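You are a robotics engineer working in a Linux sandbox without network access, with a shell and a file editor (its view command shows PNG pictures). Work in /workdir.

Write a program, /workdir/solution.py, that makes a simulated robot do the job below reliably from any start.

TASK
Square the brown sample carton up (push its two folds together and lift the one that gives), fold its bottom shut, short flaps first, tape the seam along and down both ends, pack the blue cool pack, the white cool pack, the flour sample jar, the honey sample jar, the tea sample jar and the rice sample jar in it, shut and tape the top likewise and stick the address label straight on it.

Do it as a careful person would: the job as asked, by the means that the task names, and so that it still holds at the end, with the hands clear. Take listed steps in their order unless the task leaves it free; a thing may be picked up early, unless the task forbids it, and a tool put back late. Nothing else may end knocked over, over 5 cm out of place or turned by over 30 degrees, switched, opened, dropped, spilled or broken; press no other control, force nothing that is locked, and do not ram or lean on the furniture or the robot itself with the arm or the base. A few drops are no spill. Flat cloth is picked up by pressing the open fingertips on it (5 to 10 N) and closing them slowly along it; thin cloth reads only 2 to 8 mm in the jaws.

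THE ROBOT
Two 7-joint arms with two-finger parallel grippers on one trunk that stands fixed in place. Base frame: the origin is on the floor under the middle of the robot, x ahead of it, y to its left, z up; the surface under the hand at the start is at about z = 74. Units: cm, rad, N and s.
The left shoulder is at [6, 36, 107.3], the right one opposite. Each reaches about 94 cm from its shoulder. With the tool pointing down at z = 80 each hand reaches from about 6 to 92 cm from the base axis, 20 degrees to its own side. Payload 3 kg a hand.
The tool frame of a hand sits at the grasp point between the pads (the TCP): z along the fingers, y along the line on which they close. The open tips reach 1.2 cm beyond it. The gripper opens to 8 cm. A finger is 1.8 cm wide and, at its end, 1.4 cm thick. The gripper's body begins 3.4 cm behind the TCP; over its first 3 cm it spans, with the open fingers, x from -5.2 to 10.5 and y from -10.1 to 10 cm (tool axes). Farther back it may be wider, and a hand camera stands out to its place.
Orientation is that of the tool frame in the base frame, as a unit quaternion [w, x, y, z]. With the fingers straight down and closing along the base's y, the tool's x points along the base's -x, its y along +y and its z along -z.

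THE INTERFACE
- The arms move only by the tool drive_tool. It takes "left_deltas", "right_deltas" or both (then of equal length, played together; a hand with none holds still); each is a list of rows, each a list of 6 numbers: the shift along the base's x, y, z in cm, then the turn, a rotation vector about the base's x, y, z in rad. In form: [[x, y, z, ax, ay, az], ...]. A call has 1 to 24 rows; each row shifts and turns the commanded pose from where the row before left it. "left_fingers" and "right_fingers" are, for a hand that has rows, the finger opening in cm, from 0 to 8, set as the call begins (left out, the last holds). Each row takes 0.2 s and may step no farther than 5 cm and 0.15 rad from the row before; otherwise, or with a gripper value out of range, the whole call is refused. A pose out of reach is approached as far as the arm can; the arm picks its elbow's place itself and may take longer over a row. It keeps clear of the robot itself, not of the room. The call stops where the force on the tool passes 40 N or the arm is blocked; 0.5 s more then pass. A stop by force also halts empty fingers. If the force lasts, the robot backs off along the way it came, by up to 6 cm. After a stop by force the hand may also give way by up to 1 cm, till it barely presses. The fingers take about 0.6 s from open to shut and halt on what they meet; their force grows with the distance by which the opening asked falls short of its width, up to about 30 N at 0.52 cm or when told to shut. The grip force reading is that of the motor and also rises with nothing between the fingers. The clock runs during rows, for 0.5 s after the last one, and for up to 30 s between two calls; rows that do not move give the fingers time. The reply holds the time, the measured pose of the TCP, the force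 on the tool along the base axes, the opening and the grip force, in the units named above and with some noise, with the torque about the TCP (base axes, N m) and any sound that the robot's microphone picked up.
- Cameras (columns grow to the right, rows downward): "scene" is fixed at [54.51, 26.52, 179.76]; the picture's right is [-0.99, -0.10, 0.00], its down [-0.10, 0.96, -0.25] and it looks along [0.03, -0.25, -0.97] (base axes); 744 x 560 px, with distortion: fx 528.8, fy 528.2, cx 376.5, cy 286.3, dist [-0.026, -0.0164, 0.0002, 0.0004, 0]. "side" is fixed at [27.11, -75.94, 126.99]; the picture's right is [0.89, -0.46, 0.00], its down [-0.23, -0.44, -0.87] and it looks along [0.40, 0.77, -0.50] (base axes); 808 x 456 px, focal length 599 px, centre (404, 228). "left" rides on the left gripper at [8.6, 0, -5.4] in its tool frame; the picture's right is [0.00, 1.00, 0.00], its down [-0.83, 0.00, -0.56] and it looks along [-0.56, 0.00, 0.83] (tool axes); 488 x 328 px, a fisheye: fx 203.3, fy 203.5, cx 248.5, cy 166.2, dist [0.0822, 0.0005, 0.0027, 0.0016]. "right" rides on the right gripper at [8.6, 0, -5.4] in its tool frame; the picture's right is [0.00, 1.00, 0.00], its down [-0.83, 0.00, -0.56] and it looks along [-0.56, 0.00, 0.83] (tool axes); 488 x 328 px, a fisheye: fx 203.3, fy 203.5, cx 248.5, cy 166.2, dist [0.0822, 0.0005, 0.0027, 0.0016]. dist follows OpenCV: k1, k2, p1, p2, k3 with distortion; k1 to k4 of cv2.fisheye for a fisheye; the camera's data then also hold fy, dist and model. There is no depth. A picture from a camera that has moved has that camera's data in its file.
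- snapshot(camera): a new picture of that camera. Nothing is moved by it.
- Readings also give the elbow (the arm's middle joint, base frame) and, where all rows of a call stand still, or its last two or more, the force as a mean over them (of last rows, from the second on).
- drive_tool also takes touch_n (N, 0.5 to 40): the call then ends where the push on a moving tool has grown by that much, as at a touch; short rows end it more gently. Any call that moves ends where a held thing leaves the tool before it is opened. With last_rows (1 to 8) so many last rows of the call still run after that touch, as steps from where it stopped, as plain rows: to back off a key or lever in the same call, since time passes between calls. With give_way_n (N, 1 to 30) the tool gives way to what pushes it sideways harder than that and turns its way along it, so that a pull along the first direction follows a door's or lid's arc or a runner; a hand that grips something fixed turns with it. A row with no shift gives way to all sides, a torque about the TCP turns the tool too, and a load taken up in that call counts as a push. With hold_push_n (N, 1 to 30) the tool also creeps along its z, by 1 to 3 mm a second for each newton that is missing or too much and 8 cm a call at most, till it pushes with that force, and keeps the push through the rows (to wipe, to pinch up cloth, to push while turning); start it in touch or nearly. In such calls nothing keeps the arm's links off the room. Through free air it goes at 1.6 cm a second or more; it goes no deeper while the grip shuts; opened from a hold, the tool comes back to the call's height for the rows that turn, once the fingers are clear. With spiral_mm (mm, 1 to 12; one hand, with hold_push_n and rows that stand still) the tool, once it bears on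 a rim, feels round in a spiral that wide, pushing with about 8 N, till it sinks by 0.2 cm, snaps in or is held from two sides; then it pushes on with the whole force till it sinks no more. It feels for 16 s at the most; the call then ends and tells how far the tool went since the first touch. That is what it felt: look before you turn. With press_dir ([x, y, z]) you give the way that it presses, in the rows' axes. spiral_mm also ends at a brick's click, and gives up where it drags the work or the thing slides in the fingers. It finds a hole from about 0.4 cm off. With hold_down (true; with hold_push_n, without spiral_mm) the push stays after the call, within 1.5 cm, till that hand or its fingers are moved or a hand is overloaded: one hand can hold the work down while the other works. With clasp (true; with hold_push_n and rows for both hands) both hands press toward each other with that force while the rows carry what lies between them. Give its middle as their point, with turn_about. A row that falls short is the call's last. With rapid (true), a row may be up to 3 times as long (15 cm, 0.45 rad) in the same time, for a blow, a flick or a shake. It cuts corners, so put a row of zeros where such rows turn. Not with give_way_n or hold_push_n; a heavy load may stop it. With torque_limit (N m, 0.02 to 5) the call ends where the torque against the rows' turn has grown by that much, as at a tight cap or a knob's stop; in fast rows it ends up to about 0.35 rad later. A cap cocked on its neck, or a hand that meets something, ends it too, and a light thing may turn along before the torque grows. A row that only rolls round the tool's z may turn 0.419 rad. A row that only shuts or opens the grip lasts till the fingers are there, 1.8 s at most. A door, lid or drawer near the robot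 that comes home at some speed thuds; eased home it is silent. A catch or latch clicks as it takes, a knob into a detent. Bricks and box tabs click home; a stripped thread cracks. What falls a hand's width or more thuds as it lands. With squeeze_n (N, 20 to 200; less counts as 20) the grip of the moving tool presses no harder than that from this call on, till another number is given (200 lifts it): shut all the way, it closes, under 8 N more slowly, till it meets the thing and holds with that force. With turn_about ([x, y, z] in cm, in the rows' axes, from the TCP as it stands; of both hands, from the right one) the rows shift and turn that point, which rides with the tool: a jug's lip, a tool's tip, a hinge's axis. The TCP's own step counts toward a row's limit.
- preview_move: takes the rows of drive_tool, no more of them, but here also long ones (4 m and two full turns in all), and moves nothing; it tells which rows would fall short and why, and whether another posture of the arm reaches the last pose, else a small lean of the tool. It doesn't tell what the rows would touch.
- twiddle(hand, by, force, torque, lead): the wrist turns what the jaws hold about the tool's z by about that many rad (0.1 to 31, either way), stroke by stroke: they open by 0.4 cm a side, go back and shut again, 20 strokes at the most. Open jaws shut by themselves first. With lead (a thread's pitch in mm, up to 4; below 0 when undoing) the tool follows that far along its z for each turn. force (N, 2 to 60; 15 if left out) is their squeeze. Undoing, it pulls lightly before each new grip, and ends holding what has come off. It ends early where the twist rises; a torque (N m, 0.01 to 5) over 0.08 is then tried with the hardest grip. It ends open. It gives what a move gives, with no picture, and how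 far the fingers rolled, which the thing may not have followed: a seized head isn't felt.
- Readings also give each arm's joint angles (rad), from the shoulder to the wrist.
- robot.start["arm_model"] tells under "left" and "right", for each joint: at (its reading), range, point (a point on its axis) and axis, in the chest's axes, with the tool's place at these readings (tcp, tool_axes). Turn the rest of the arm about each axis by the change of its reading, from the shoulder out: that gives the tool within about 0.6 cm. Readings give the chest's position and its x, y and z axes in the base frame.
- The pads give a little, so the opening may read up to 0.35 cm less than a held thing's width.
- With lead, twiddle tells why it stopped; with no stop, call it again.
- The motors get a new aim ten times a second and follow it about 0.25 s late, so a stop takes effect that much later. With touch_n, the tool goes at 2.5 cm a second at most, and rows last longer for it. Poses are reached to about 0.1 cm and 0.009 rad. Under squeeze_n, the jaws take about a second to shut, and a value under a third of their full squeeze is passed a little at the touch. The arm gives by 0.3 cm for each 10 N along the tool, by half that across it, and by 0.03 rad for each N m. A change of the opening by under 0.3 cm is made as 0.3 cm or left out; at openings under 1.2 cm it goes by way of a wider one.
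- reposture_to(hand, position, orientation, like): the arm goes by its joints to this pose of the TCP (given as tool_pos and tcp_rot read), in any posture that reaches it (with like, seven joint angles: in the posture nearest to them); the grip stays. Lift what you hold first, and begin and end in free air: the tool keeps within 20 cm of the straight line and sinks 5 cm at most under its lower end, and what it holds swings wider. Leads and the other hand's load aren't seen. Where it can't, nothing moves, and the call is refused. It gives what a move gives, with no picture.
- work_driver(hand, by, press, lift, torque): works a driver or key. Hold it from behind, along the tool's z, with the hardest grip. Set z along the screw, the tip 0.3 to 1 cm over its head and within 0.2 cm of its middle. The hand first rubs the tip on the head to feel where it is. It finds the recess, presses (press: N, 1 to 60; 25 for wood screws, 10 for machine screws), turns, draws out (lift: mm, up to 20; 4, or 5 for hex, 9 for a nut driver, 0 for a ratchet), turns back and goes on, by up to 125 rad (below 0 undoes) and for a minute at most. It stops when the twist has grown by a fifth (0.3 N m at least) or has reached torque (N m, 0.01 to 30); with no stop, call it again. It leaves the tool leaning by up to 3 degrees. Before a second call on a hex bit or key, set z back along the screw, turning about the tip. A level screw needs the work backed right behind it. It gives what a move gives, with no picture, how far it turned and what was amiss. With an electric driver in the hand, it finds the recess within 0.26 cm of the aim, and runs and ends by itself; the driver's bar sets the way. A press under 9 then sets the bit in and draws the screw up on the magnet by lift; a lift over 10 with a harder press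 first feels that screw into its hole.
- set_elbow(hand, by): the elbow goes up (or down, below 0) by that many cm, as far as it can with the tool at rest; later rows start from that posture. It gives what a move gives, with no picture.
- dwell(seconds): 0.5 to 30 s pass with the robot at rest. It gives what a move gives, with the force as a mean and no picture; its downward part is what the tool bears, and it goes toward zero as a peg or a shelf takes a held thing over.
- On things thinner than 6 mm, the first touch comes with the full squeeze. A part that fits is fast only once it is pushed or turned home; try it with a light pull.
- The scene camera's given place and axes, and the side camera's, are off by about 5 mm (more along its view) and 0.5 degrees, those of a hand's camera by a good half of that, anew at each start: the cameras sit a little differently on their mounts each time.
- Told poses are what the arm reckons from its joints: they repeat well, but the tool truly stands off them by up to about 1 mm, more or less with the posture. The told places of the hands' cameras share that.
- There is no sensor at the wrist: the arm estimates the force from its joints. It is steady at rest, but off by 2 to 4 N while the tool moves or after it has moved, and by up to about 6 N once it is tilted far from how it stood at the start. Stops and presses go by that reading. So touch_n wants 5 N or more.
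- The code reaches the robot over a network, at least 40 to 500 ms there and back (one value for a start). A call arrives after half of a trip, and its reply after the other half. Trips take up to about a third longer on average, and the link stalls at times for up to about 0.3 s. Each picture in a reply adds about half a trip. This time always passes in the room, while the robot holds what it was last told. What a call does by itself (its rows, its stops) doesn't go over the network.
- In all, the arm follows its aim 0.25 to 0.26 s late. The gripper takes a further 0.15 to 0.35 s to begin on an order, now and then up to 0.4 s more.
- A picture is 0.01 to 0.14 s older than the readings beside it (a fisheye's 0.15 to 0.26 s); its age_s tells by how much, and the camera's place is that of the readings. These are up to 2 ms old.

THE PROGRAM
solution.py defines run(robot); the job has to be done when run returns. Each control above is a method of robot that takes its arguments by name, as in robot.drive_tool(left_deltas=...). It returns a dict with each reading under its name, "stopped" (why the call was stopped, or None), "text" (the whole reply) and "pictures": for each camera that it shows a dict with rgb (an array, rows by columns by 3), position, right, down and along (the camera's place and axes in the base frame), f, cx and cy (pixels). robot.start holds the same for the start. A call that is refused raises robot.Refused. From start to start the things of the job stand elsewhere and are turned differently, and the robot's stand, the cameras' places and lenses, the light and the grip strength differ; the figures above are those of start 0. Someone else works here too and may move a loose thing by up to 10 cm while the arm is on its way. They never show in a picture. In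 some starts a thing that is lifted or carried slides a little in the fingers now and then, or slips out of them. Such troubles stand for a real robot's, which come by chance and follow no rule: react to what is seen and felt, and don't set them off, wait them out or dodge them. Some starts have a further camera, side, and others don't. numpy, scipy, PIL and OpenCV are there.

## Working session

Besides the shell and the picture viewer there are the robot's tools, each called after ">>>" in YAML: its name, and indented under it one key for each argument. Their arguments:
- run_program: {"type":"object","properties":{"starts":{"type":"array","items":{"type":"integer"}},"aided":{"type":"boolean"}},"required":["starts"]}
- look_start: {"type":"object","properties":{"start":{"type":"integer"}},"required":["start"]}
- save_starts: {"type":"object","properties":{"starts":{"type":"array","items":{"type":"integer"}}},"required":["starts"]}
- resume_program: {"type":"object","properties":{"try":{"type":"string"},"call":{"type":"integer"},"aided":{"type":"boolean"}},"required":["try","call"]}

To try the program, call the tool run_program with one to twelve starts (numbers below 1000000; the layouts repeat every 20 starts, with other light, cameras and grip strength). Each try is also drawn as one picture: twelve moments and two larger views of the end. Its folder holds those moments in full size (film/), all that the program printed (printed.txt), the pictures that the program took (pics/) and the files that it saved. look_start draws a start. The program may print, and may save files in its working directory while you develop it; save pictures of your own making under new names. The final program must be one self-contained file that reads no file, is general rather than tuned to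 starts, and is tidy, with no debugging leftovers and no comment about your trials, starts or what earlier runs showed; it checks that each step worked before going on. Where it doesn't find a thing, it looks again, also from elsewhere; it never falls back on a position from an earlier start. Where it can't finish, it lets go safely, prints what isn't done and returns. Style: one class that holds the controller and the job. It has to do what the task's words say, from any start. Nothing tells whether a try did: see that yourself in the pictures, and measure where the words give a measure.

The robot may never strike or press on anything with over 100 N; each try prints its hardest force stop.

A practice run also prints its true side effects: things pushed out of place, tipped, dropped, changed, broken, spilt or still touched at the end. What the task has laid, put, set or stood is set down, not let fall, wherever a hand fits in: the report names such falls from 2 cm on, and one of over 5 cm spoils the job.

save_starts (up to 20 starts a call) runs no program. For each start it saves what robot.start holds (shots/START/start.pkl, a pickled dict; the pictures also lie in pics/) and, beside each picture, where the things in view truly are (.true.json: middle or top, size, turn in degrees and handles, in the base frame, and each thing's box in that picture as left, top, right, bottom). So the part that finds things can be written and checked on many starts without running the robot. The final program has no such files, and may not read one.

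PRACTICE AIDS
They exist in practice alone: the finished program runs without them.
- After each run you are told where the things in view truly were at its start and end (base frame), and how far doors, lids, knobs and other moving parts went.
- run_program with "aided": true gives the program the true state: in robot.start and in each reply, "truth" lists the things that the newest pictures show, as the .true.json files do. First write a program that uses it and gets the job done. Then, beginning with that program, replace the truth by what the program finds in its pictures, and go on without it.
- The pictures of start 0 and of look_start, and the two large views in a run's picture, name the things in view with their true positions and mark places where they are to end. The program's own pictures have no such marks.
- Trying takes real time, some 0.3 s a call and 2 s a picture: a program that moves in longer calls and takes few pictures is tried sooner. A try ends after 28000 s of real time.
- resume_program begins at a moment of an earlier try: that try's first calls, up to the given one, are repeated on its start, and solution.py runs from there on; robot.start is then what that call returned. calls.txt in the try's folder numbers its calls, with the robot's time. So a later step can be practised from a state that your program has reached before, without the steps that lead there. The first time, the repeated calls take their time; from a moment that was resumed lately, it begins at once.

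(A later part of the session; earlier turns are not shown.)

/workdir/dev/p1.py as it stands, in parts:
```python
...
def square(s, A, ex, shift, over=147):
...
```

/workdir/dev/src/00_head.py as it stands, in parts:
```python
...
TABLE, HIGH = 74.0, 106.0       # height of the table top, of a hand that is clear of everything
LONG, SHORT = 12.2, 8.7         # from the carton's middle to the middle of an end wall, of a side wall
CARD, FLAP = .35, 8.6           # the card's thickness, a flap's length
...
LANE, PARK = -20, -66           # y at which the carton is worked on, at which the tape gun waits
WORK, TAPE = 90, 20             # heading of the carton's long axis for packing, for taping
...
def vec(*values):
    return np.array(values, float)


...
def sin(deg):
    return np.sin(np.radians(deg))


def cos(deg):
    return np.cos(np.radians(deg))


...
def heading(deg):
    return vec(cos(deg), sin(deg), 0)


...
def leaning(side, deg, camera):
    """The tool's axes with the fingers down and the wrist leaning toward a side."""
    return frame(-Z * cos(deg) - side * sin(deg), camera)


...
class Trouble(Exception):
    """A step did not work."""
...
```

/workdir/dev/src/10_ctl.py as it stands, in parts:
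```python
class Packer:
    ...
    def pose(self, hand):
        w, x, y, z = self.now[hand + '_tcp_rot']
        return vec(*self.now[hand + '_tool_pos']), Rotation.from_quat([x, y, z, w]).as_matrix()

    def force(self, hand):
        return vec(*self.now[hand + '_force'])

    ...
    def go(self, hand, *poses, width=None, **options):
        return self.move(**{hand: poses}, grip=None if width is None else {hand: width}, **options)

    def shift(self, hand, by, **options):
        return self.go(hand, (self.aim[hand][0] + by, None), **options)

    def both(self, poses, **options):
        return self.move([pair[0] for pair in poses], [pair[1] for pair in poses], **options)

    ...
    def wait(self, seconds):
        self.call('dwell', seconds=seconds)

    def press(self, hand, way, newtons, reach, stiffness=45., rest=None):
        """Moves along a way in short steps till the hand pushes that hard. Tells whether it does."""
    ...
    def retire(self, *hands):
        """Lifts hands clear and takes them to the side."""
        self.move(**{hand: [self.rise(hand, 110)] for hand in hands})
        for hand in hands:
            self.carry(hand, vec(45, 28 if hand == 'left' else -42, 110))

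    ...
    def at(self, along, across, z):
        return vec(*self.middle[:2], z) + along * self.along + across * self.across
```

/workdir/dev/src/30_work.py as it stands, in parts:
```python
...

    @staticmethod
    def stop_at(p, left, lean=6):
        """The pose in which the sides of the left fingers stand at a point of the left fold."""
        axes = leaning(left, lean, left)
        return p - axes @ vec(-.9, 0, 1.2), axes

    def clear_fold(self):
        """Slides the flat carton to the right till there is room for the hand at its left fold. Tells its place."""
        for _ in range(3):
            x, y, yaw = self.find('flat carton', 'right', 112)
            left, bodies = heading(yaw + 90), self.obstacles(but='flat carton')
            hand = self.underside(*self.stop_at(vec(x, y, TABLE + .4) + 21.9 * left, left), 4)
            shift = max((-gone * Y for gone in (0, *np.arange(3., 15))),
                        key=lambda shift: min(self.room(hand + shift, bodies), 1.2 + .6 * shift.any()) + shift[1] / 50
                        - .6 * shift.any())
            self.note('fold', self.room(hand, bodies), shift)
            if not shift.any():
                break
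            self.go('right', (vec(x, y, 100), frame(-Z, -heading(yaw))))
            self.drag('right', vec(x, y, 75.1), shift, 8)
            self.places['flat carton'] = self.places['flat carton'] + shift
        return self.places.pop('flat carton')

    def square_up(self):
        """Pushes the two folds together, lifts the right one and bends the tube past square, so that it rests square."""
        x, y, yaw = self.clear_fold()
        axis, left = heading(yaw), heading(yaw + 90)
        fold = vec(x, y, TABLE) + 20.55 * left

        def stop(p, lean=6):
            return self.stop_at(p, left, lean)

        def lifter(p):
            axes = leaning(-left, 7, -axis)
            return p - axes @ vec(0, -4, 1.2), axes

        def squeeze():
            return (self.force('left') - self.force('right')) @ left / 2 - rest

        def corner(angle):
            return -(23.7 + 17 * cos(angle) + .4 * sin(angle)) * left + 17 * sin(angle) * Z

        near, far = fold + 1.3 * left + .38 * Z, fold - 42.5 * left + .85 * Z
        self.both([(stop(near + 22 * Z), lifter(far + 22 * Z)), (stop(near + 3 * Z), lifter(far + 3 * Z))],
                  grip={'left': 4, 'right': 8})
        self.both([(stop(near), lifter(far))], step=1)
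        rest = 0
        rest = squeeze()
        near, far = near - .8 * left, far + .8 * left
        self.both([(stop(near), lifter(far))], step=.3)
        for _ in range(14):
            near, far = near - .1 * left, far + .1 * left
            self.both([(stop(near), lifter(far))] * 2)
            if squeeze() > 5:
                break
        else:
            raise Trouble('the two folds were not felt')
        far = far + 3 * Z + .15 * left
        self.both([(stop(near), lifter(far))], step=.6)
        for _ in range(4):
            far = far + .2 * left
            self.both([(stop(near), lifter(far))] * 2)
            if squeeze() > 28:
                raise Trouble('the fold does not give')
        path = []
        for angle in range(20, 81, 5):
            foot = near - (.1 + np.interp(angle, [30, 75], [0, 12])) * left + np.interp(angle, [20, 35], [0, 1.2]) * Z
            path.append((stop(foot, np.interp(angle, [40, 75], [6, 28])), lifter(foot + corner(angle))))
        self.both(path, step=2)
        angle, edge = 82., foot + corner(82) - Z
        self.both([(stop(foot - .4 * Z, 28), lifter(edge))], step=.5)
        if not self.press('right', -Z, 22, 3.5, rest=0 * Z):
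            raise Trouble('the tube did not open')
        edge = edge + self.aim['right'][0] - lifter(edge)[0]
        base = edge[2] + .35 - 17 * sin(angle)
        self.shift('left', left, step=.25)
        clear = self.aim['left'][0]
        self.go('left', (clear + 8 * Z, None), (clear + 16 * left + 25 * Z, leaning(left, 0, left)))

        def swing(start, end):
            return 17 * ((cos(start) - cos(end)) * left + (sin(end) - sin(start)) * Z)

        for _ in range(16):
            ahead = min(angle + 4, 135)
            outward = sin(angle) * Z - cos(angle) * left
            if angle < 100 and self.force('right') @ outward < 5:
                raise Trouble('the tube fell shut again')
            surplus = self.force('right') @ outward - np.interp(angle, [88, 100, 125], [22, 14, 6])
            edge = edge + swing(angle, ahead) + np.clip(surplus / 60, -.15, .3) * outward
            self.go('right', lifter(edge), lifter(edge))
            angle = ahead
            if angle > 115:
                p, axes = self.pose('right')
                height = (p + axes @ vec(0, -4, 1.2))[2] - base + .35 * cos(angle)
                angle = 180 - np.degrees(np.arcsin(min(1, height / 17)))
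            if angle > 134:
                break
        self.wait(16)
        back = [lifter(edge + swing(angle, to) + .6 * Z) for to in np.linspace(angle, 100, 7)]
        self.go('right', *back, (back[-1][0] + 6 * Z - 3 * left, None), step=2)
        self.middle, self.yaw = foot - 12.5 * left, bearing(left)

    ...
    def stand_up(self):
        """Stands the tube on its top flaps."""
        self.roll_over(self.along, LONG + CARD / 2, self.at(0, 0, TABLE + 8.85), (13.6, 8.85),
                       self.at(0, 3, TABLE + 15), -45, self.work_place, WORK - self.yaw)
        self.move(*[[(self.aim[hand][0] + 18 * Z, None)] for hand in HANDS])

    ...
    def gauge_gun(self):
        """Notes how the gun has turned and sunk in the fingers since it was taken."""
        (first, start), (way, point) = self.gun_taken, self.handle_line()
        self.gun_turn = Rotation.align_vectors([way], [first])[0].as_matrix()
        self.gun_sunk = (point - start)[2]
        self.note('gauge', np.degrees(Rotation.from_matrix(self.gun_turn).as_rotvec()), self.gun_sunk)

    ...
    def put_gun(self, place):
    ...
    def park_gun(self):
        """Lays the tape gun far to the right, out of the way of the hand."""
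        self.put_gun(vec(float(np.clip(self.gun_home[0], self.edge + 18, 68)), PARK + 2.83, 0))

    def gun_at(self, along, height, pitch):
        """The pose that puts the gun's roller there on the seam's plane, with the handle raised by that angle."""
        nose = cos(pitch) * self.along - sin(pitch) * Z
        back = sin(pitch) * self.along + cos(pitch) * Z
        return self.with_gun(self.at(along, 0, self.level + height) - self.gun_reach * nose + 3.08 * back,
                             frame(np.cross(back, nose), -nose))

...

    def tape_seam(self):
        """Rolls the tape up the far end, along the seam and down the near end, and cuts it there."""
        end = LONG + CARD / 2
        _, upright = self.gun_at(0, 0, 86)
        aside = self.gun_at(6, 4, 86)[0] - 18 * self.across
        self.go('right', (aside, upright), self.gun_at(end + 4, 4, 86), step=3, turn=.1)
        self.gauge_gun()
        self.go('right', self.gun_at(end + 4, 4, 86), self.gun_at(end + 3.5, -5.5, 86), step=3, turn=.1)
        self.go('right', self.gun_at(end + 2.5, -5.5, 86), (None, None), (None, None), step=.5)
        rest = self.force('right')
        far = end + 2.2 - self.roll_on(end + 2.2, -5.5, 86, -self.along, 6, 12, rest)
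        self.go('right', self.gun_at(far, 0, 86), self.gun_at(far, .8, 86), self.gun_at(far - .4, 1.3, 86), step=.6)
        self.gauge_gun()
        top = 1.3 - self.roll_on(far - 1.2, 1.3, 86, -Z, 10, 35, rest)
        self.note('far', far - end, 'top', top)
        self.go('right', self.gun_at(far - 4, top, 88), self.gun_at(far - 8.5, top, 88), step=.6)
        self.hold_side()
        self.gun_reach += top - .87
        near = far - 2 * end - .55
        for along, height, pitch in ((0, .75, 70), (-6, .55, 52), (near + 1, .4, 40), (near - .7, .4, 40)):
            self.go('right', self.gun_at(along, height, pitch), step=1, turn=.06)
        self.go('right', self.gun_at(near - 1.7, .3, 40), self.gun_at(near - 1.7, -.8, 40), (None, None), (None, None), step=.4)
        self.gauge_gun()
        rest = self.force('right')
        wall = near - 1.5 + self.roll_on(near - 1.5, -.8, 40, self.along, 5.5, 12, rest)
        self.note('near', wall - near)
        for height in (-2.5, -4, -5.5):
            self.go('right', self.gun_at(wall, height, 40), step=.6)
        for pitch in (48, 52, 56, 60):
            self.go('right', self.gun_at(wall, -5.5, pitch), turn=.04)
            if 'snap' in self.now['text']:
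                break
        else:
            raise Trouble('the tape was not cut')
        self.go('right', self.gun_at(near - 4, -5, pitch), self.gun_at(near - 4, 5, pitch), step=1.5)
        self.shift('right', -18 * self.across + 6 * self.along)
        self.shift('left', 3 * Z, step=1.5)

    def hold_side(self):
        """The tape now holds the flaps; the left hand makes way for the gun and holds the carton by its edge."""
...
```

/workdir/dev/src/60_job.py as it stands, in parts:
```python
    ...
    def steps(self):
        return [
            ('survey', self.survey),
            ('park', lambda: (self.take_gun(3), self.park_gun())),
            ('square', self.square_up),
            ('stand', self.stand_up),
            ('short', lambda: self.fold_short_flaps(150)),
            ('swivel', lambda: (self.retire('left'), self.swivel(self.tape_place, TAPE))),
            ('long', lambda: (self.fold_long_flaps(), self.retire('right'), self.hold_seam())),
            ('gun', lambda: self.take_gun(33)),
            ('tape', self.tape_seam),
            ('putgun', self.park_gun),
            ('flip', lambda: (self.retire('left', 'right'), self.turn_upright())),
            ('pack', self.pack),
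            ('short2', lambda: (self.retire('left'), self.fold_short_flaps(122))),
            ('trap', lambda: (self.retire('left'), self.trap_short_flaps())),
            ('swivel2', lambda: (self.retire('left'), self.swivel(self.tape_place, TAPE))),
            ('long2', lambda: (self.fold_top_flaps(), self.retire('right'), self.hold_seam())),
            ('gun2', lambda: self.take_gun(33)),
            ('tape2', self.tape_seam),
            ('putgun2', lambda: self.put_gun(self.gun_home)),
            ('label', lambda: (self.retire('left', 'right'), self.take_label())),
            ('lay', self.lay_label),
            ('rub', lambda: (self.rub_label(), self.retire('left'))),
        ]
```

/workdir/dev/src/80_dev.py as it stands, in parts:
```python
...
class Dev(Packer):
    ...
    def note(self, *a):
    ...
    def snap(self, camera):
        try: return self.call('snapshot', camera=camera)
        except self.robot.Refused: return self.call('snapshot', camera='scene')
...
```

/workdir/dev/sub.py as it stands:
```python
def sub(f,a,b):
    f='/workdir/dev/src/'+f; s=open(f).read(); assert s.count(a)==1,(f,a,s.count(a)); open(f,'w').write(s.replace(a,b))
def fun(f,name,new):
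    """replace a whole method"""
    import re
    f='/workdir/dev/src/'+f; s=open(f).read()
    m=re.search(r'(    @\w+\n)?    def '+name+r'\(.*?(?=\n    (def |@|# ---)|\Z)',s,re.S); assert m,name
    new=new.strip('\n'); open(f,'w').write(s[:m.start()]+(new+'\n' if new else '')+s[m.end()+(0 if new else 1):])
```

```bash
cd /workdir/dev; ./lf 052_start0 square | tail -22 | sed -E 's/C\[.*t0//' | cut -c1-90; ./lf 052_start2 square | tail -9| cut -c1-120; ./lf 052_start2 stand | cut -c1-140;  ./lf 052_start1 tape | tail -18 | sed -E 's/C\[.*t90 //'| cut -c1-110
```

```text
69 R[63.7,-35.6,92.7] F[-5,-5,19] w8.0  lw=81
70 R[63.7,-35.6,92.7] F[-3,-5,19] w8.0  lw=81
71 R[63.7,-35.6,92.7] F[-4,-5,21] w8.0  lw=81
72 R[63.7,-35.6,92.7] F[-4,-6,22] w8.0  lw=81
73 L[63.7,-10.4,75.8] F[0,-1,0] w4.0  lw=81
74 L[63.7,5.6,100.7] F[0,0,0] w4.0 
75 R[63.8,-34.4,92.8] F[-2,-4,21] w8.0 
76 R[63.8,-33.1,92.9] F[-3,-2,22] w8.0 
77 R[63.7,-31.9,92.9] F[-2,0,22] w8.0 
78 R[63.7,-30.6,92.8] F[-4,1,23] w7.9 
79 R[63.7,-29.3,92.6] F[-1,2,20] w7.9 
80 R[63.7,-28.0,92.3] F[2,3,18] w7.9  lw=107
81 R[63.7,-26.9,91.9] F[2,3,15] w7.9  lw=111
82 R[63.7,-25.8,91.4] F[0,4,16] w7.9  lw=116
83 R[63.6,-24.8,90.6] F[0,2,6] w8.0  lw=122
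84 R[63.5,-23.7,89.9] F[0,0,6] w8.0  lw=127
85 R[63.6,-22.9,89.2] F[1,2,5] w8.0  lw=131
86 R[63.6,-22.0,88.4] F[0,0,2] w8.0  lw=135
87 R[63.7,-21.4,88.2] F[-3,-5,16] w8.0  lw=135
88 R[63.8,-20.7,88.1] F[-1,-9,26] w8.0  lw=135
89 R[64.1,-19.7,88.1] F[-4,2,10] w8.0  lw=135 | stopped in row 2 (right hand): the force o
TROUBLE stopped in row 2 (right hand): the force on the tool passed its limit at 40 N (the
73 R[52.6,-15.5,88.5] F[1,1,1] w8.0 C[53.0,-18.5,74.2]y-87t0 lw=133
74 R[52.6,-14.8,88.0] F[2,-1,9] w8.0 C[53.0,-18.1,74.2]y-87t0 lw=135
75 R[52.7,-14.2,87.6] F[2,-4,14] w8.0 C[53.1,-17.3,74.2]y-87t0
76 R[52.7,-13.9,87.5] F[1,-6,18] w8.0 C[53.1,-16.8,74.2]y-87t0
77 L[51.1,12.2,100.8] F[1,0,0] w4.0 R[52.8,-13.8,87.5] F[2,-4,17] w8.0 C[53.1,-16.7,74.2]y-87t0
78 R[52.9,-23.4,93.3] F[1,1,-1] w8.0 C[52.9,-16.8,74.2]y-87t0
79 R[53.1,-25.6,97.8] F[0,1,-1] w8.0 C[52.9,-16.8,74.2]y-87t0 lw=95
   box off [1.9 4.1 0.2] [ 52.7  -18.66]
== stand at call 79 qL [ 0.1 -0.   0.3  2.3  0.   0.9 -1. ] qR [ 0.4 -0.1 -0.2  2.4  0.2  0.8  0. ]
== stand at call 79 qL [ 0.1 -0.   0.3  2.3  0.   0.9 -1. ] qR [ 0.4 -0.1 -0.2  2.4  0.2  0.8  0. ]
80 L[50.4,7.0,99.2] F[1,1,-2] w3.0 R[52.3,-30.6,97.6] F[1,0,-1] w3.0 C[52.9,-16.8,74.2]y-87t0 lw=95
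81 L[49.6,1.9,97.8] F[-2,1,-1] w3.0 R[51.4,-35.6,97.4] F[2,2,-1] w3.0 C[52.9,-16.8,74.2]y-87t0 lw=95
82 L[49.3,-2.0,88.4] F[-3,0,-2] w3.0 R[51.1,-35.5,88.5] F[1,0,1] w3.0 C[52.9,-16.8,74.2]y-87t0 lw=93
83 L[49.4,-4.8,88.4] F[-2,1,0] w3.0 R[51.0,-32.7,88.5] F[1,0,0] w3.0 C[52.9,-16.8,74.2]y-87t0 lw=83
84 L[49.5,-4.9,88.4] F[-2,5,-1] w3.0 R[51.0,-32.7,88.5] F[2,-2,0] w3.0 C[52.9,-16.9,74.2]y-87t0 lw=83
85 L[49.5,-4.9,88.4] F[-3,8,0] w3.0 R[51.0,-32.6,88.5] F[3,-5,0] w3.0 C[53.0,-17.1,74.2]y-87t0 lw=84
86 L[54.0,-5.4,96.2] F[-1,5,-4] w3.0 R[54.9,-32.8,96.2] F[1,-6,0] w3.0 C[48.4,-19.3,82.8]y-88t36
87 L[58.5,-6.0,94.4] F[-2,5,0] w3.0 R[58.9,-33.4,94.5] F[1,-3,2] w3.0 C[47.3,-19.7,85.6]y-90t63
88 L[59.6,-6.3,91.2] F[-2,8,1] w3.0 R[59.8,-33.7,91.3] F[1,-5,0] w3.0 C[47.8,-19.8,87.3]y-89t77 lw=89
89 L[59.6,-6.3,90.1] F[-1,6,0] w3.0 R[59.8,-33.7,90.2] F[3,-5,1] w3.0 C[47.4,-19.9,87.5]y-89t83 lw=88
90 L[59.6,-2.4,90.2] F[-3,0,-2] w3.0 R[59.8,-37.6,90.2] F[1,2,-1] w3.0 C[48.8,-19.9,87.6]y-89t90 lw=88
91 L[59.6,-2.4,108.1] F[-3,1,-3] w3.0 R[59.8,-37.5,108.2] F[2,-2,-1] w3.0 C[48.8,-19.9,87.6]y-89t90 lw=88
   box off [ 0.3 -3.4  1. ] [ 54. -20.]
== short at call 91 qL [-0.   0.3  0.4  2.   1.5  1.2  1.7] qR [ 0.   0.4 -0.5  1.8  1.2  2.   1.5]
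195 R[32.8,-28.7,107.5] F[7,-1,-4] w2.2g26 lw=89
196 R[31.8,-29.0,106.3] F[5,0,-5] w2.2g26 lw=89
   note gauge [0.   1.99 0.1 ] -0.01
198 R[32.0,-28.9,106.3] F[6,1,-5] w2.2g26 G[-4.4,1.7,0.2]t90
199 R[32.4,-28.9,106.2] F[6,0,-3] w2.2g26 G[-4.5,1.6,0.2]t90
200 R[32.8,-28.7,106.3] F[6,-1,-3] w2.2g26 G[-4.5,1.6,0.2]t90
201 R[33.1,-28.5,106.3] F[4,0,-3] w2.2g26 G[-4.5,1.7,0.2]t90
202 R[33.5,-28.4,106.2] F[2,-2,-5] w2.2g26 G[-4.5,1.7,0.2]t90
203 R[33.6,-28.4,106.3] F[1,-2,-4] w2.2g26 G[-4.5,1.6,0.2]t90
204 R[33.7,-28.4,106.2] F[2,-2,-6] w2.2g26 G[-4.5,1.6,0.2]t90
205 R[33.9,-28.3,106.3] F[1,-2,-5] w2.3g27 G[-4.5,1.6,0.2]t90
206 R[34.0,-28.2,106.3] F[2,-2,-4] w2.3g26 G[-4.6,1.5,0.2]t90
207 R[34.2,-28.2,106.3] F[3,-2,-4] w2.3g27 G[-4.6,1.4,0.2]t90
208 R[34.4,-28.1,106.2] F[2,-2,-4] w2.3g26 G[-4.6,1.4,0.3]t90
209 R[34.5,-28.0,106.3] F[2,-3,-3] w2.3g26 G[-4.7,1.4,0.2]t90
210 R[34.7,-28.0,106.3] F[1,-1,-3] w2.4g27 G[-4.6,1.3,0.2]t90
211 R[34.8,-28.0,106.3] F[2,-1,-4] w2.4g26 G[-4.7,1.3,0.3]t90
TROUBLE the roller does not meet the carton
```

```bash
cd /workdir/dev; grep -c rip ../runs/052_start1/log.txt; python3 - <<'E'
from sub import *
fun('30_work.py','square_up','''
    def square_up(self):
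        """Pushes the two folds together and lifts the right one, and takes the tube to the work place meanwhile."""
        x, y, yaw = self.clear_fold()
        left = heading(yaw + 90)

        def squeeze():
            return (self.force('left') - self.force('right')) @ left / 2

        def hands(lean=6):
            return self.stop_at(near, left, lean), self.lifter(far, left)

        near, far = vec(x, y, TABLE + 22) + 21.85 * left, vec(x, y, TABLE + 22) - 21.95 * left
        path = [hands()]
        near, far = near - 19 * Z, far - 19 * Z
        self.both(path + [hands()], grip={'left': 4, 'right': 8})
        near, far = near - 2.62 * Z, far - 2.15 * Z
        self.both([hands()], step=1)
        rest = squeeze()
        for step in [.6] + [.1] * 16:
            near, far = near - step * left, far + step * left
            self.both([hands()] * 2, step=.3)
            if squeeze() - rest > 5:
                break
        else:
            raise Trouble('the two folds were not felt')
        far = far + 3 * Z + .15 * left
        self.both([hands()], step=.6)
        for _ in range(4):
            far = far + .2 * left
            self.both([hands()] * 2)
            if squeeze() - rest > 28:
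                raise Trouble('the fold does not give')
        self.middle, self.yaw = vec(min(self.work_place[0], self.back - 16), LANE, TABLE), WORK
        start, end, path = near - .1 * left, self.at(12.5, 0, near[2]), []
        aside = start - left * max(start[1] - end[1], 0) / left[1]
        for angle in np.arange(20, 81, 2.5):
            slid, turned = np.interp(angle, [28, 45], [0, 1]), np.interp(angle, [42, 65], [0, 1])
            left = heading(90 + yaw * (1 - turned))
            near = start + slid * (aside - start) + turned * (end - aside) + np.interp(angle, [20, 32], [0, 1.2]) * Z
            far = near + self.corner(angle, left)
            path.append(hands(np.interp(angle, [52, 76], [6, 28])))
        self.both(path, step=2)
        near, far = near - .4 * Z, near + self.corner(82, left) - Z
        self.both([hands(28)], step=.5)
        self.set_creases()

    def set_creases(self):
        """Bends the tube past square by its upper right corner and holds it there, so that it comes to rest square."""
        def edge(pose):
            return pose[0] + pose[1] @ vec(0, -4, 1.2)

        def arc(start, end):
            return 17 * ((cos(start) - cos(end)) * Y + (sin(end) - sin(start)) * Z)

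        if not self.press('right', -Z, 22, 3.5, rest=0 * Z):
            raise Trouble('the tube did not open')
        angle, base = 82., edge(self.pose('right'))[2] + .1 - 17 * sin(82)
        self.shift('left', Y, step=.25)
        self.go('left', (self.aim['left'][0] + 8 * Z, None), (self.aim['left'][0] + 16 * Y + 25 * Z, leaning(Y, 0, Y)))
        for _ in range(20):
            ahead, outward = angle + (4 if angle < 126 else 2), sin(angle) * Z - cos(angle) * Y
            push = self.force('right') @ outward
            if angle < 100 and push < 5:
                raise Trouble('the tube fell shut again')
            ease = np.clip((push - np.interp(angle, [88, 100, 125], [22, 14, 6])) / 60, -.15, .3)
            self.go('right', (self.aim['right'][0] + arc(angle, ahead) + ease * outward, None), (None, None))
            angle = ahead
            if angle > 115:
                angle = 180 - np.degrees(np.arcsin(min(1, (edge(self.pose('right'))[2] - base + .35 * cos(angle)) / 17)))
            self.note('angle', angle)
            if angle > 134 or angle > 124 and self.force('right') @ (outward - Y) > 18:
                break
        self.wait(16)
        back = [(self.aim['right'][0] + arc(angle, to) + .6 * Z, None) for to in np.linspace(angle, 100, 7)]
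        self.go('right', *back, (back[-1][0] + 6 * Z - 3 * Y, None), step=2)
''')
sub('30_work.py','''    def clear_fold(self):''','''    @staticmethod
    def lifter(p, left):
        """The pose in which the inner edge of the right hand's outer finger lies at a point of the right fold."""
        axes = leaning(-left, 7, np.cross(Z, left))
        return p - axes @ vec(0, -4, 1.2), axes

    @staticmethod
    def corner(angle, left):
        """From the left fold to the right one, with the tube opened by that angle."""
        return -(23.7 + 17 * cos(angle) + .4 * sin(angle)) * left + 17 * sin(angle) * Z

    def clear_fold(self):''')
sub('30_work.py',"-45, self.work_place, WORK - self.yaw)","-45, self.work_place, WORK - self.yaw)")
fun('30_work.py','roll_on','''
    def roll_on(self, along, height, pitch, way, newtons, stiffness, reach):
        """Feels for the carton with the roller, from that place on. Tells how far it went."""
        start = self.gun_at(along, height, pitch)
        self.go('right', start, (None, None), (None, None), step=.3)
        self.press('right', way, newtons, reach, stiffness)
        return (self.aim['right'][0] - start[0]) @ way
''')
fun('30_work.py','tape_seam','''
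    def tape_seam(self):
        """Rolls the tape up the far end, along the seam and down the near end, and cuts it there."""
        end = LONG + CARD / 2
        aside = self.gun_at(6, 4, 86)
        self.go('right', (aside[0] - 18 * self.across, aside[1]), self.gun_at(end + 4, 4, 86), step=3, turn=.1)
        self.gauge_gun()
        self.go('right', self.gun_at(end + 4, 4, 86), self.gun_at(end + 3.5, -5.5, 86), step=3, turn=.1)
        far = end + 2.1 - self.roll_on(end + 2.4, -5.5, 86, -self.along, 4.5, 14, 2.4)
        self.go('right', self.gun_at(far, -5.5, 86), self.gun_at(far, 0, 86), self.gun_at(far, .9, 86),
                self.gun_at(far - .4, 1.8, 86), step=.6)
        self.gauge_gun()
        top = 1.7 - self.roll_on(far - 1.2, 1.7, 86, -Z, 10, 35, 2)
        self.note('far', far - end, 'top', top)
        self.go('right', self.gun_at(far - 4, top, 88), self.gun_at(far - 8.5, top, 88), step=.6)
        self.hold_side()
        self.gun_reach += top - .87
        near = -end - .8
        for along, height, pitch in ((0, .75, 70), (-6, .55, 52), (near + 1, .4, 40), (near - .7, .4, 40)):
            self.go('right', self.gun_at(along, height, pitch), step=1, turn=.06)
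        self.go('right', self.gun_at(near - 1.7, .3, 40), self.gun_at(near - 1.9, -.8, 40), step=.4)
        self.gauge_gun()
        wall = near - 1.3 + self.roll_on(near - 1.6, -.8, 40, self.along, 4.5, 14, 2)
        self.note('near', wall - near)
        for height in (-.8, -2.5, -4, -5.5):
            self.go('right', self.gun_at(wall, height, 40), step=.6)
        for pitch in (48, 52, 56, 60):
            self.go('right', self.gun_at(wall, -5.5, pitch), turn=.04)
            if 'snap' in self.now['text']:
                break
        else:
            raise Trouble('the tape was not cut')
        self.go('right', self.gun_at(near - 4, -5, pitch), self.gun_at(near - 4, 5, pitch), step=1.5)
        self.shift('right', -18 * self.across + 6 * self.along)
        self.shift('left', 3 * Z, step=1.5)
''')
sub('60_job.py',"('putgun', self.park_gun)","('putgun', lambda: (self.park_gun(), self.retire('left'), self.snap('side'), self.snap('scene')))")
sub('60_job.py',"lambda: self.put_gun(self.gun_home))","lambda: (self.put_gun(self.gun_home), self.retire('left'), self.snap('side'), self.snap('scene')))")
E
./b notruth rows=8 budget=1200
```

```text
8
```

>>> run_program:
  starts: [0,1,6]
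  aided: true

```text
start 0: the program ran to its end; ended at 994 s after 614 calls; force stops 0; side effects: none; picture: runs/053_start0/film.png
truly, at the start (base frame, cm): brown sample carton middle [64.1, -9.6, 74.2], turned -91.0 degrees; blue cool pack middle [57.0, 22.4, 75.2], turned 174.0 degrees; brown sample carton inside top [59.6, -9.5, 82.8], turned -91.0 degrees; white cool pack middle [66.5, 29.7, 75.2], turned -96.0 degrees; flour sample jar middle [47.8, 0.5, 76.0], turned 0.0 degrees; honey sample jar middle [60.6, 39.3, 76.0], turned -96.0 degrees; tea sample jar middle [63.7, 9.2, 76.0], turned -168.0 degrees; rice sample jar middle [65.0, 20.2, 76.0], turned 169.0 degrees; address label middle [79.0, 12.3, 81.5], turned -68.0 degrees; brown sample carton left wall middle [64.1, -6.1, 74.9], turned to 2.0 degrees (shut 90.0, open 0.0); brown sample carton left bottom flap middle [55.1, -6.0, 74.9], turned to 0.0 degrees (shut 90.0, open 0.0); brown sample carton front bottom flap middle [54.7, -9.5, 74.2], turned to 0.0 degrees (shut 90.0, open 0.0); brown sample carton back wall middle [63.9, -26.6, 75.2], turned to 178.0 degrees (shut 90.0, open 0.0); brown sample carton back bottom flap middle [54.5, -26.4, 75.2], turned to 0.0 degrees (shut 90.0, open 0.0); brown sample carton left top flap middle [73.1, -6.2, 74.9], turned to 0.0 degrees (shut 90.0, open 0.0); brown sample carton front top flap middle [73.5, -9.7, 74.2], turned to 0.0 degrees (shut 90.0, open 0.0)
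truly, at the end (base frame, cm): brown sample carton middle [45.5, -16.6, 79.2], turned 29.0 degrees; address label middle [47.6, -20.2, 84.5], turned -62.0 degrees; brown sample carton right wall middle [60.3, -18.3, 79.2], turned to 89.8 degrees (shut 90.0, open 0.0); brown sample carton right top flap middle [56.5, -20.4, 83.9], turned to 89.9 degrees (shut 90.0, open 0.0); brown sample carton front top flap middle [47.5, -20.4, 84.3], turned to 90.1 degrees (shut 90.0, open 0.0); brown sample carton back top flap middle [51.8, -28.0, 84.3], turned to 90.0 degrees (shut 90.0, open 0.0); brown sample carton back wall middle [53.8, -31.8, 79.2], turned to 90.2 degrees (shut 90.0, open 0.0); brown sample carton left top flap middle [42.7, -28.0, 83.9], turned to 89.9 degrees (shut 90.0, open 0.0); brown sample carton left wall middle [39.0, -30.0, 79.2], turned to 89.8 degrees (shut 90.0, open 0.0); leaflet middle [91.0, -20.1, 87.3], turned -100.0 degrees; label feeder middle [81.4, 13.2, 77.7], turned -68.0 degrees; red tape gun middle [74.1, -55.9, 76.9], turned -6.0 degrees
truly, parts that move: brown sample carton left wall turns from 90 (shut) to 0 (open) degrees: 2 at the start, 2 to 133.6 on the way, 89.8 at the end; brown sample carton left bottom flap turns from 90 (shut) to 0 (open) degrees: 0 at the start, 0 to 142.2 on the way, 89.8 at the end; brown sample carton front bottom flap turns from 90 (shut) to 0 (open) degrees: 0 at the start, 0 to 90.3 on the way, 90 at the end; brown sample carton back wall turns from 90 (shut) to 0 (open) degrees: 178 at the start, 46.4 to 178 on the way, 90.2 at the end; brown sample carton back bottom flap turns from 90 (shut) to 0 (open) degrees: 0 at the start, -0.2 to 90.3 on the way, 90 at the end; brown sample carton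 left top flap turns from 90 (shut) to 0 (open) degrees: 0 at the start, -1.9 to 117.1 on the way, 89.9 at the end; brown sample carton front top flap turns from 90 (shut) to 0 (open) degrees: 0 at the start, -0.7 to 90.3 on the way, 90.1 at the end; brown sample carton right bottom flap turns from 90 (shut) to 0 (open) degrees: -0 at the start, -0 to 148.8 on the way, 89.8 at the end

start 1: the program ran to its end; ended at 880 s after 548 calls; force stops 1, the hardest at 40 N; side effects: out gun is still touched; picture: runs/053_start1/film.png
truly, at the start (base frame, cm): brown sample carton middle [51.8, -9.5, 74.2], turned -62.0 degrees; blue cool pack middle [36.6, 25.6, 75.2], turned -78.0 degrees; brown sample carton inside top [47.9, -11.6, 82.8], turned -62.0 degrees; white cool pack middle [62.6, 28.0, 75.2], turned 106.0 degrees; flour sample jar middle [38.1, 9.5, 76.0], turned -96.0 degrees; honey sample jar middle [49.8, 10.3, 76.0], turned -83.0 degrees; tea sample jar middle [47.4, 18.5, 76.0], turned 71.0 degrees; rice sample jar middle [49.5, 37.9, 76.0], turned 170.0 degrees; address label middle [63.0, 12.1, 81.5], turned -98.0 degrees; brown sample carton left wall middle [50.2, -6.4, 74.9], turned to 2.0 degrees (shut 90.0, open 0.0); brown sample carton left bottom flap middle [42.2, -10.7, 74.9], turned to 0.0 degrees (shut 90.0, open 0.0); brown sample carton front bottom flap middle [43.6, -14.0, 74.2], turned to 0.0 degrees (shut 90.0, open 0.0); brown sample carton left top flap middle [58.1, -2.1, 74.9], turned to 0.0 degrees (shut 90.0, open 0.0); brown sample carton front top flap middle [60.1, -5.1, 74.2], turned to 0.0 degrees (shut 90.0, open 0.0); brown sample carton back wall middle [59.9, -24.5, 75.2], turned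 to 178.0 degrees (shut 90.0, open 0.0); brown sample carton back bottom flap middle [51.6, -28.9, 75.2], turned to 0.0 degrees (shut 90.0, open 0.0)
truly, at the end (base frame, cm): brown sample carton middle [54.1, -12.1, 79.2], turned 20.0 degrees; rice sample jar middle [58.1, -22.5, 76.4], turned 102.0 degrees; address label middle [63.0, 12.1, 81.5], turned -98.0 degrees; brown sample carton front top flap middle [55.6, -16.2, 84.3], turned to 90.2 degrees (shut 90.0, open 0.0); red tape gun middle [58.2, -55.8, 76.9], turned 19.0 degrees; brown sample carton left top flap middle [49.8, -22.9, 83.9], turned to 89.9 degrees (shut 90.0, open 0.0); brown sample carton right top flap middle [64.6, -17.5, 83.9], turned to 89.9 degrees (shut 90.0, open 0.0); brown sample carton back top flap middle [58.9, -24.2, 84.3], turned to 90.1 degrees (shut 90.0, open 0.0); brown sample carton front bottom flap middle [55.6, -16.2, 74.2], turned to 90.0 degrees (shut 90.0, open 0.0); brown sample carton left wall middle [45.8, -24.4, 79.2], turned to 88.9 degrees (shut 90.0, open 0.0); brown sample carton right wall middle [68.7, -16.0, 79.2], turned to 88.9 degrees (shut 90.0, open 0.0); brown sample carton right bottom flap middle [64.6, -17.5, 74.5], turned to 89.8 degrees (shut 90.0, open 0.0); brown sample carton back bottom flap middle [58.9, -24.2, 74.2], turned to 90.0 degrees (shut 90.0, open 0.0); brown sample carton back wall middle [60.4, -28.3, 79.2], turned to 91.1 degrees (shut 90.0, open 0.0); label feeder middle [65.6, 11.7, 77.7], turned -98.0 degrees; leaflet middle [86.7, -7.1, 87.3], turned -84.0 degrees
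truly, parts that move: brown sample carton left wall turns from 90 (shut) to 0 (open) degrees: 2 at the start, 2 to 132.8 on the way, 88.9 at the end; brown sample carton left bottom flap turns from 90 (shut) to 0 (open) degrees: 0 at the start, 0 to 142.2 on the way, 89.8 at the end; brown sample carton front bottom flap turns from 90 (shut) to 0 (open) degrees: 0 at the start, 0 to 90.3 on the way, 90 at the end; brown sample carton left top flap turns from 90 (shut) to 0 (open) degrees: 0 at the start, 0 to 90 on the way, 89.9 at the end; brown sample carton front top flap turns from 90 (shut) to 0 (open) degrees: 0 at the start, -0.7 to 90.3 on the way, 90.2 at the end; brown sample carton back wall turns from 90 (shut) to 0 (open) degrees: 178 at the start, 47.2 to 178 on the way, 91.1 at the end; brown sample carton back bottom flap turns from 90 (shut) to 0 (open) degrees: 0 at the start, -0.1 to 90.3 on the way, 90 at the end; brown sample carton right bottom flap turns from 90 (shut) to 0 (open) degrees: -0 at the start, -0 to 150.3 on the way, 89.8 at the end

start 6: the program ran to its end; ended at 221 s after 135 calls; force stops 0; side effects: none; picture: runs/053_start6/film.png
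truly, at the start (base frame, cm): brown sample carton middle [43.0, -12.3, 74.2], turned -84.0 degrees; blue cool pack middle [53.6, 31.8, 75.2], turned -148.0 degrees; brown sample carton inside top [38.6, -12.7, 82.8], turned -84.0 degrees; white cool pack middle [35.4, 30.0, 75.2], turned -103.0 degrees; flour sample jar middle [29.1, 2.9, 76.0], turned 32.0 degrees; honey sample jar middle [44.6, 6.3, 76.0], turned -131.0 degrees; tea sample jar middle [28.9, 12.4, 76.0], turned 73.0 degrees; rice sample jar middle [32.7, 22.1, 76.0], turned 178.0 degrees; address label middle [56.3, 14.7, 81.5], turned -92.0 degrees; brown sample carton back top flap middle [54.1, -28.2, 75.2], turned to 0.0 degrees (shut 90.0, open 0.0); label feeder middle [58.9, 14.6, 77.7], turned -92.0 degrees; brown sample carton front top flap middle [52.4, -11.3, 74.2], turned to 0.0 degrees (shut 90.0, open 0.0); brown sample carton left top flap middle [51.6, -7.8, 74.9], turned to 0.0 degrees (shut 90.0, open 0.0); brown sample carton back wall middle [44.8, -29.2, 75.2], turned to 178.0 degrees (shut 90.0, open 0.0); brown sample carton right top flap middle [54.1, -31.7, 74.5], turned to -0.0 degrees (shut 90.0, open 0.0); leaflet middle [77.1, -18.9, 87.3], turned -98.0 degrees
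truly, at the end (base frame, cm): brown sample carton middle [45.1, -12.0, 87.6], turned -160.0 degrees; blue cool pack middle [53.6, 31.8, 75.2], turned -148.0 degrees; white cool pack middle [35.4, 30.0, 75.2], turned -103.0 degrees; flour sample jar middle [29.1, 2.9, 76.0], turned 32.0 degrees; honey sample jar middle [44.6, 6.3, 76.0], turned -131.0 degrees; tea sample jar middle [28.9, 12.4, 76.0], turned 73.0 degrees; rice sample jar middle [32.7, 22.1, 76.0], turned 178.0 degrees; address label middle [56.3, 14.7, 81.5], turned -92.0 degrees; brown sample carton right bottom flap middle [40.6, -22.9, 92.5], turned to 87.8 degrees (shut 90.0, open 0.0); brown sample carton front bottom flap middle [46.3, -15.1, 95.5], turned to 49.2 degrees (shut 90.0, open 0.0); brown sample carton back bottom flap middle [49.7, -25.3, 95.5], turned to 50.4 degrees (shut 90.0, open 0.0); brown sample carton right wall middle [36.6, -24.4, 87.6], turned to 89.3 degrees (shut 90.0, open 0.0); brown sample carton left bottom flap middle [55.4, -17.5, 92.3], turned to 90.9 degrees (shut 90.0, open 0.0); brown sample carton back wall middle [50.9, -28.4, 87.6], turned to 90.7 degrees (shut 90.0, open 0.0); brown sample carton left wall middle [59.5, -16.1, 87.6], turned to 89.3 degrees (shut 90.0, open 0.0); brown sample carton right top flap middle [36.5, -24.3, 78.7], turned to -0.0 degrees (shut 90.0, open 0.0)
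truly, parts that move: brown sample carton back top flap turns from 90 (shut) to 0 (open) degrees: 0 at the start, -0.2 to 0 on the way, -0.2 at the end; brown sample carton front top flap turns from 90 (shut) to 0 (open) degrees: 0 at the start, 0 to 1 on the way, 1 at the end; brown sample carton left top flap turns from 90 (shut) to 0 (open) degrees: 0 at the start, 0 to 0 on the way, 0 at the end; brown sample carton back wall turns from 90 (shut) to 0 (open) degrees: 178 at the start, 45 to 178 on the way, 90.7 at the end; brown sample carton right top flap turns from 90 (shut) to 0 (open) degrees: -0 at the start, -0 to -0 on the way, -0 at the end; brown sample carton right wall turns from 90 (shut) to 0 (open) degrees: 2 at the start, 2 to 135 on the way, 89.3 at the end; brown sample carton right bottom flap turns from 90 (shut) to 0 (open) degrees: -0 at the start, -0 to 142 on the way, 87.8 at the end; brown sample carton back bottom flap turns from 90 (shut) to 0 (open) degrees: 0 at the start, -0.2 to 90 on the way, 50.4 at the end
```

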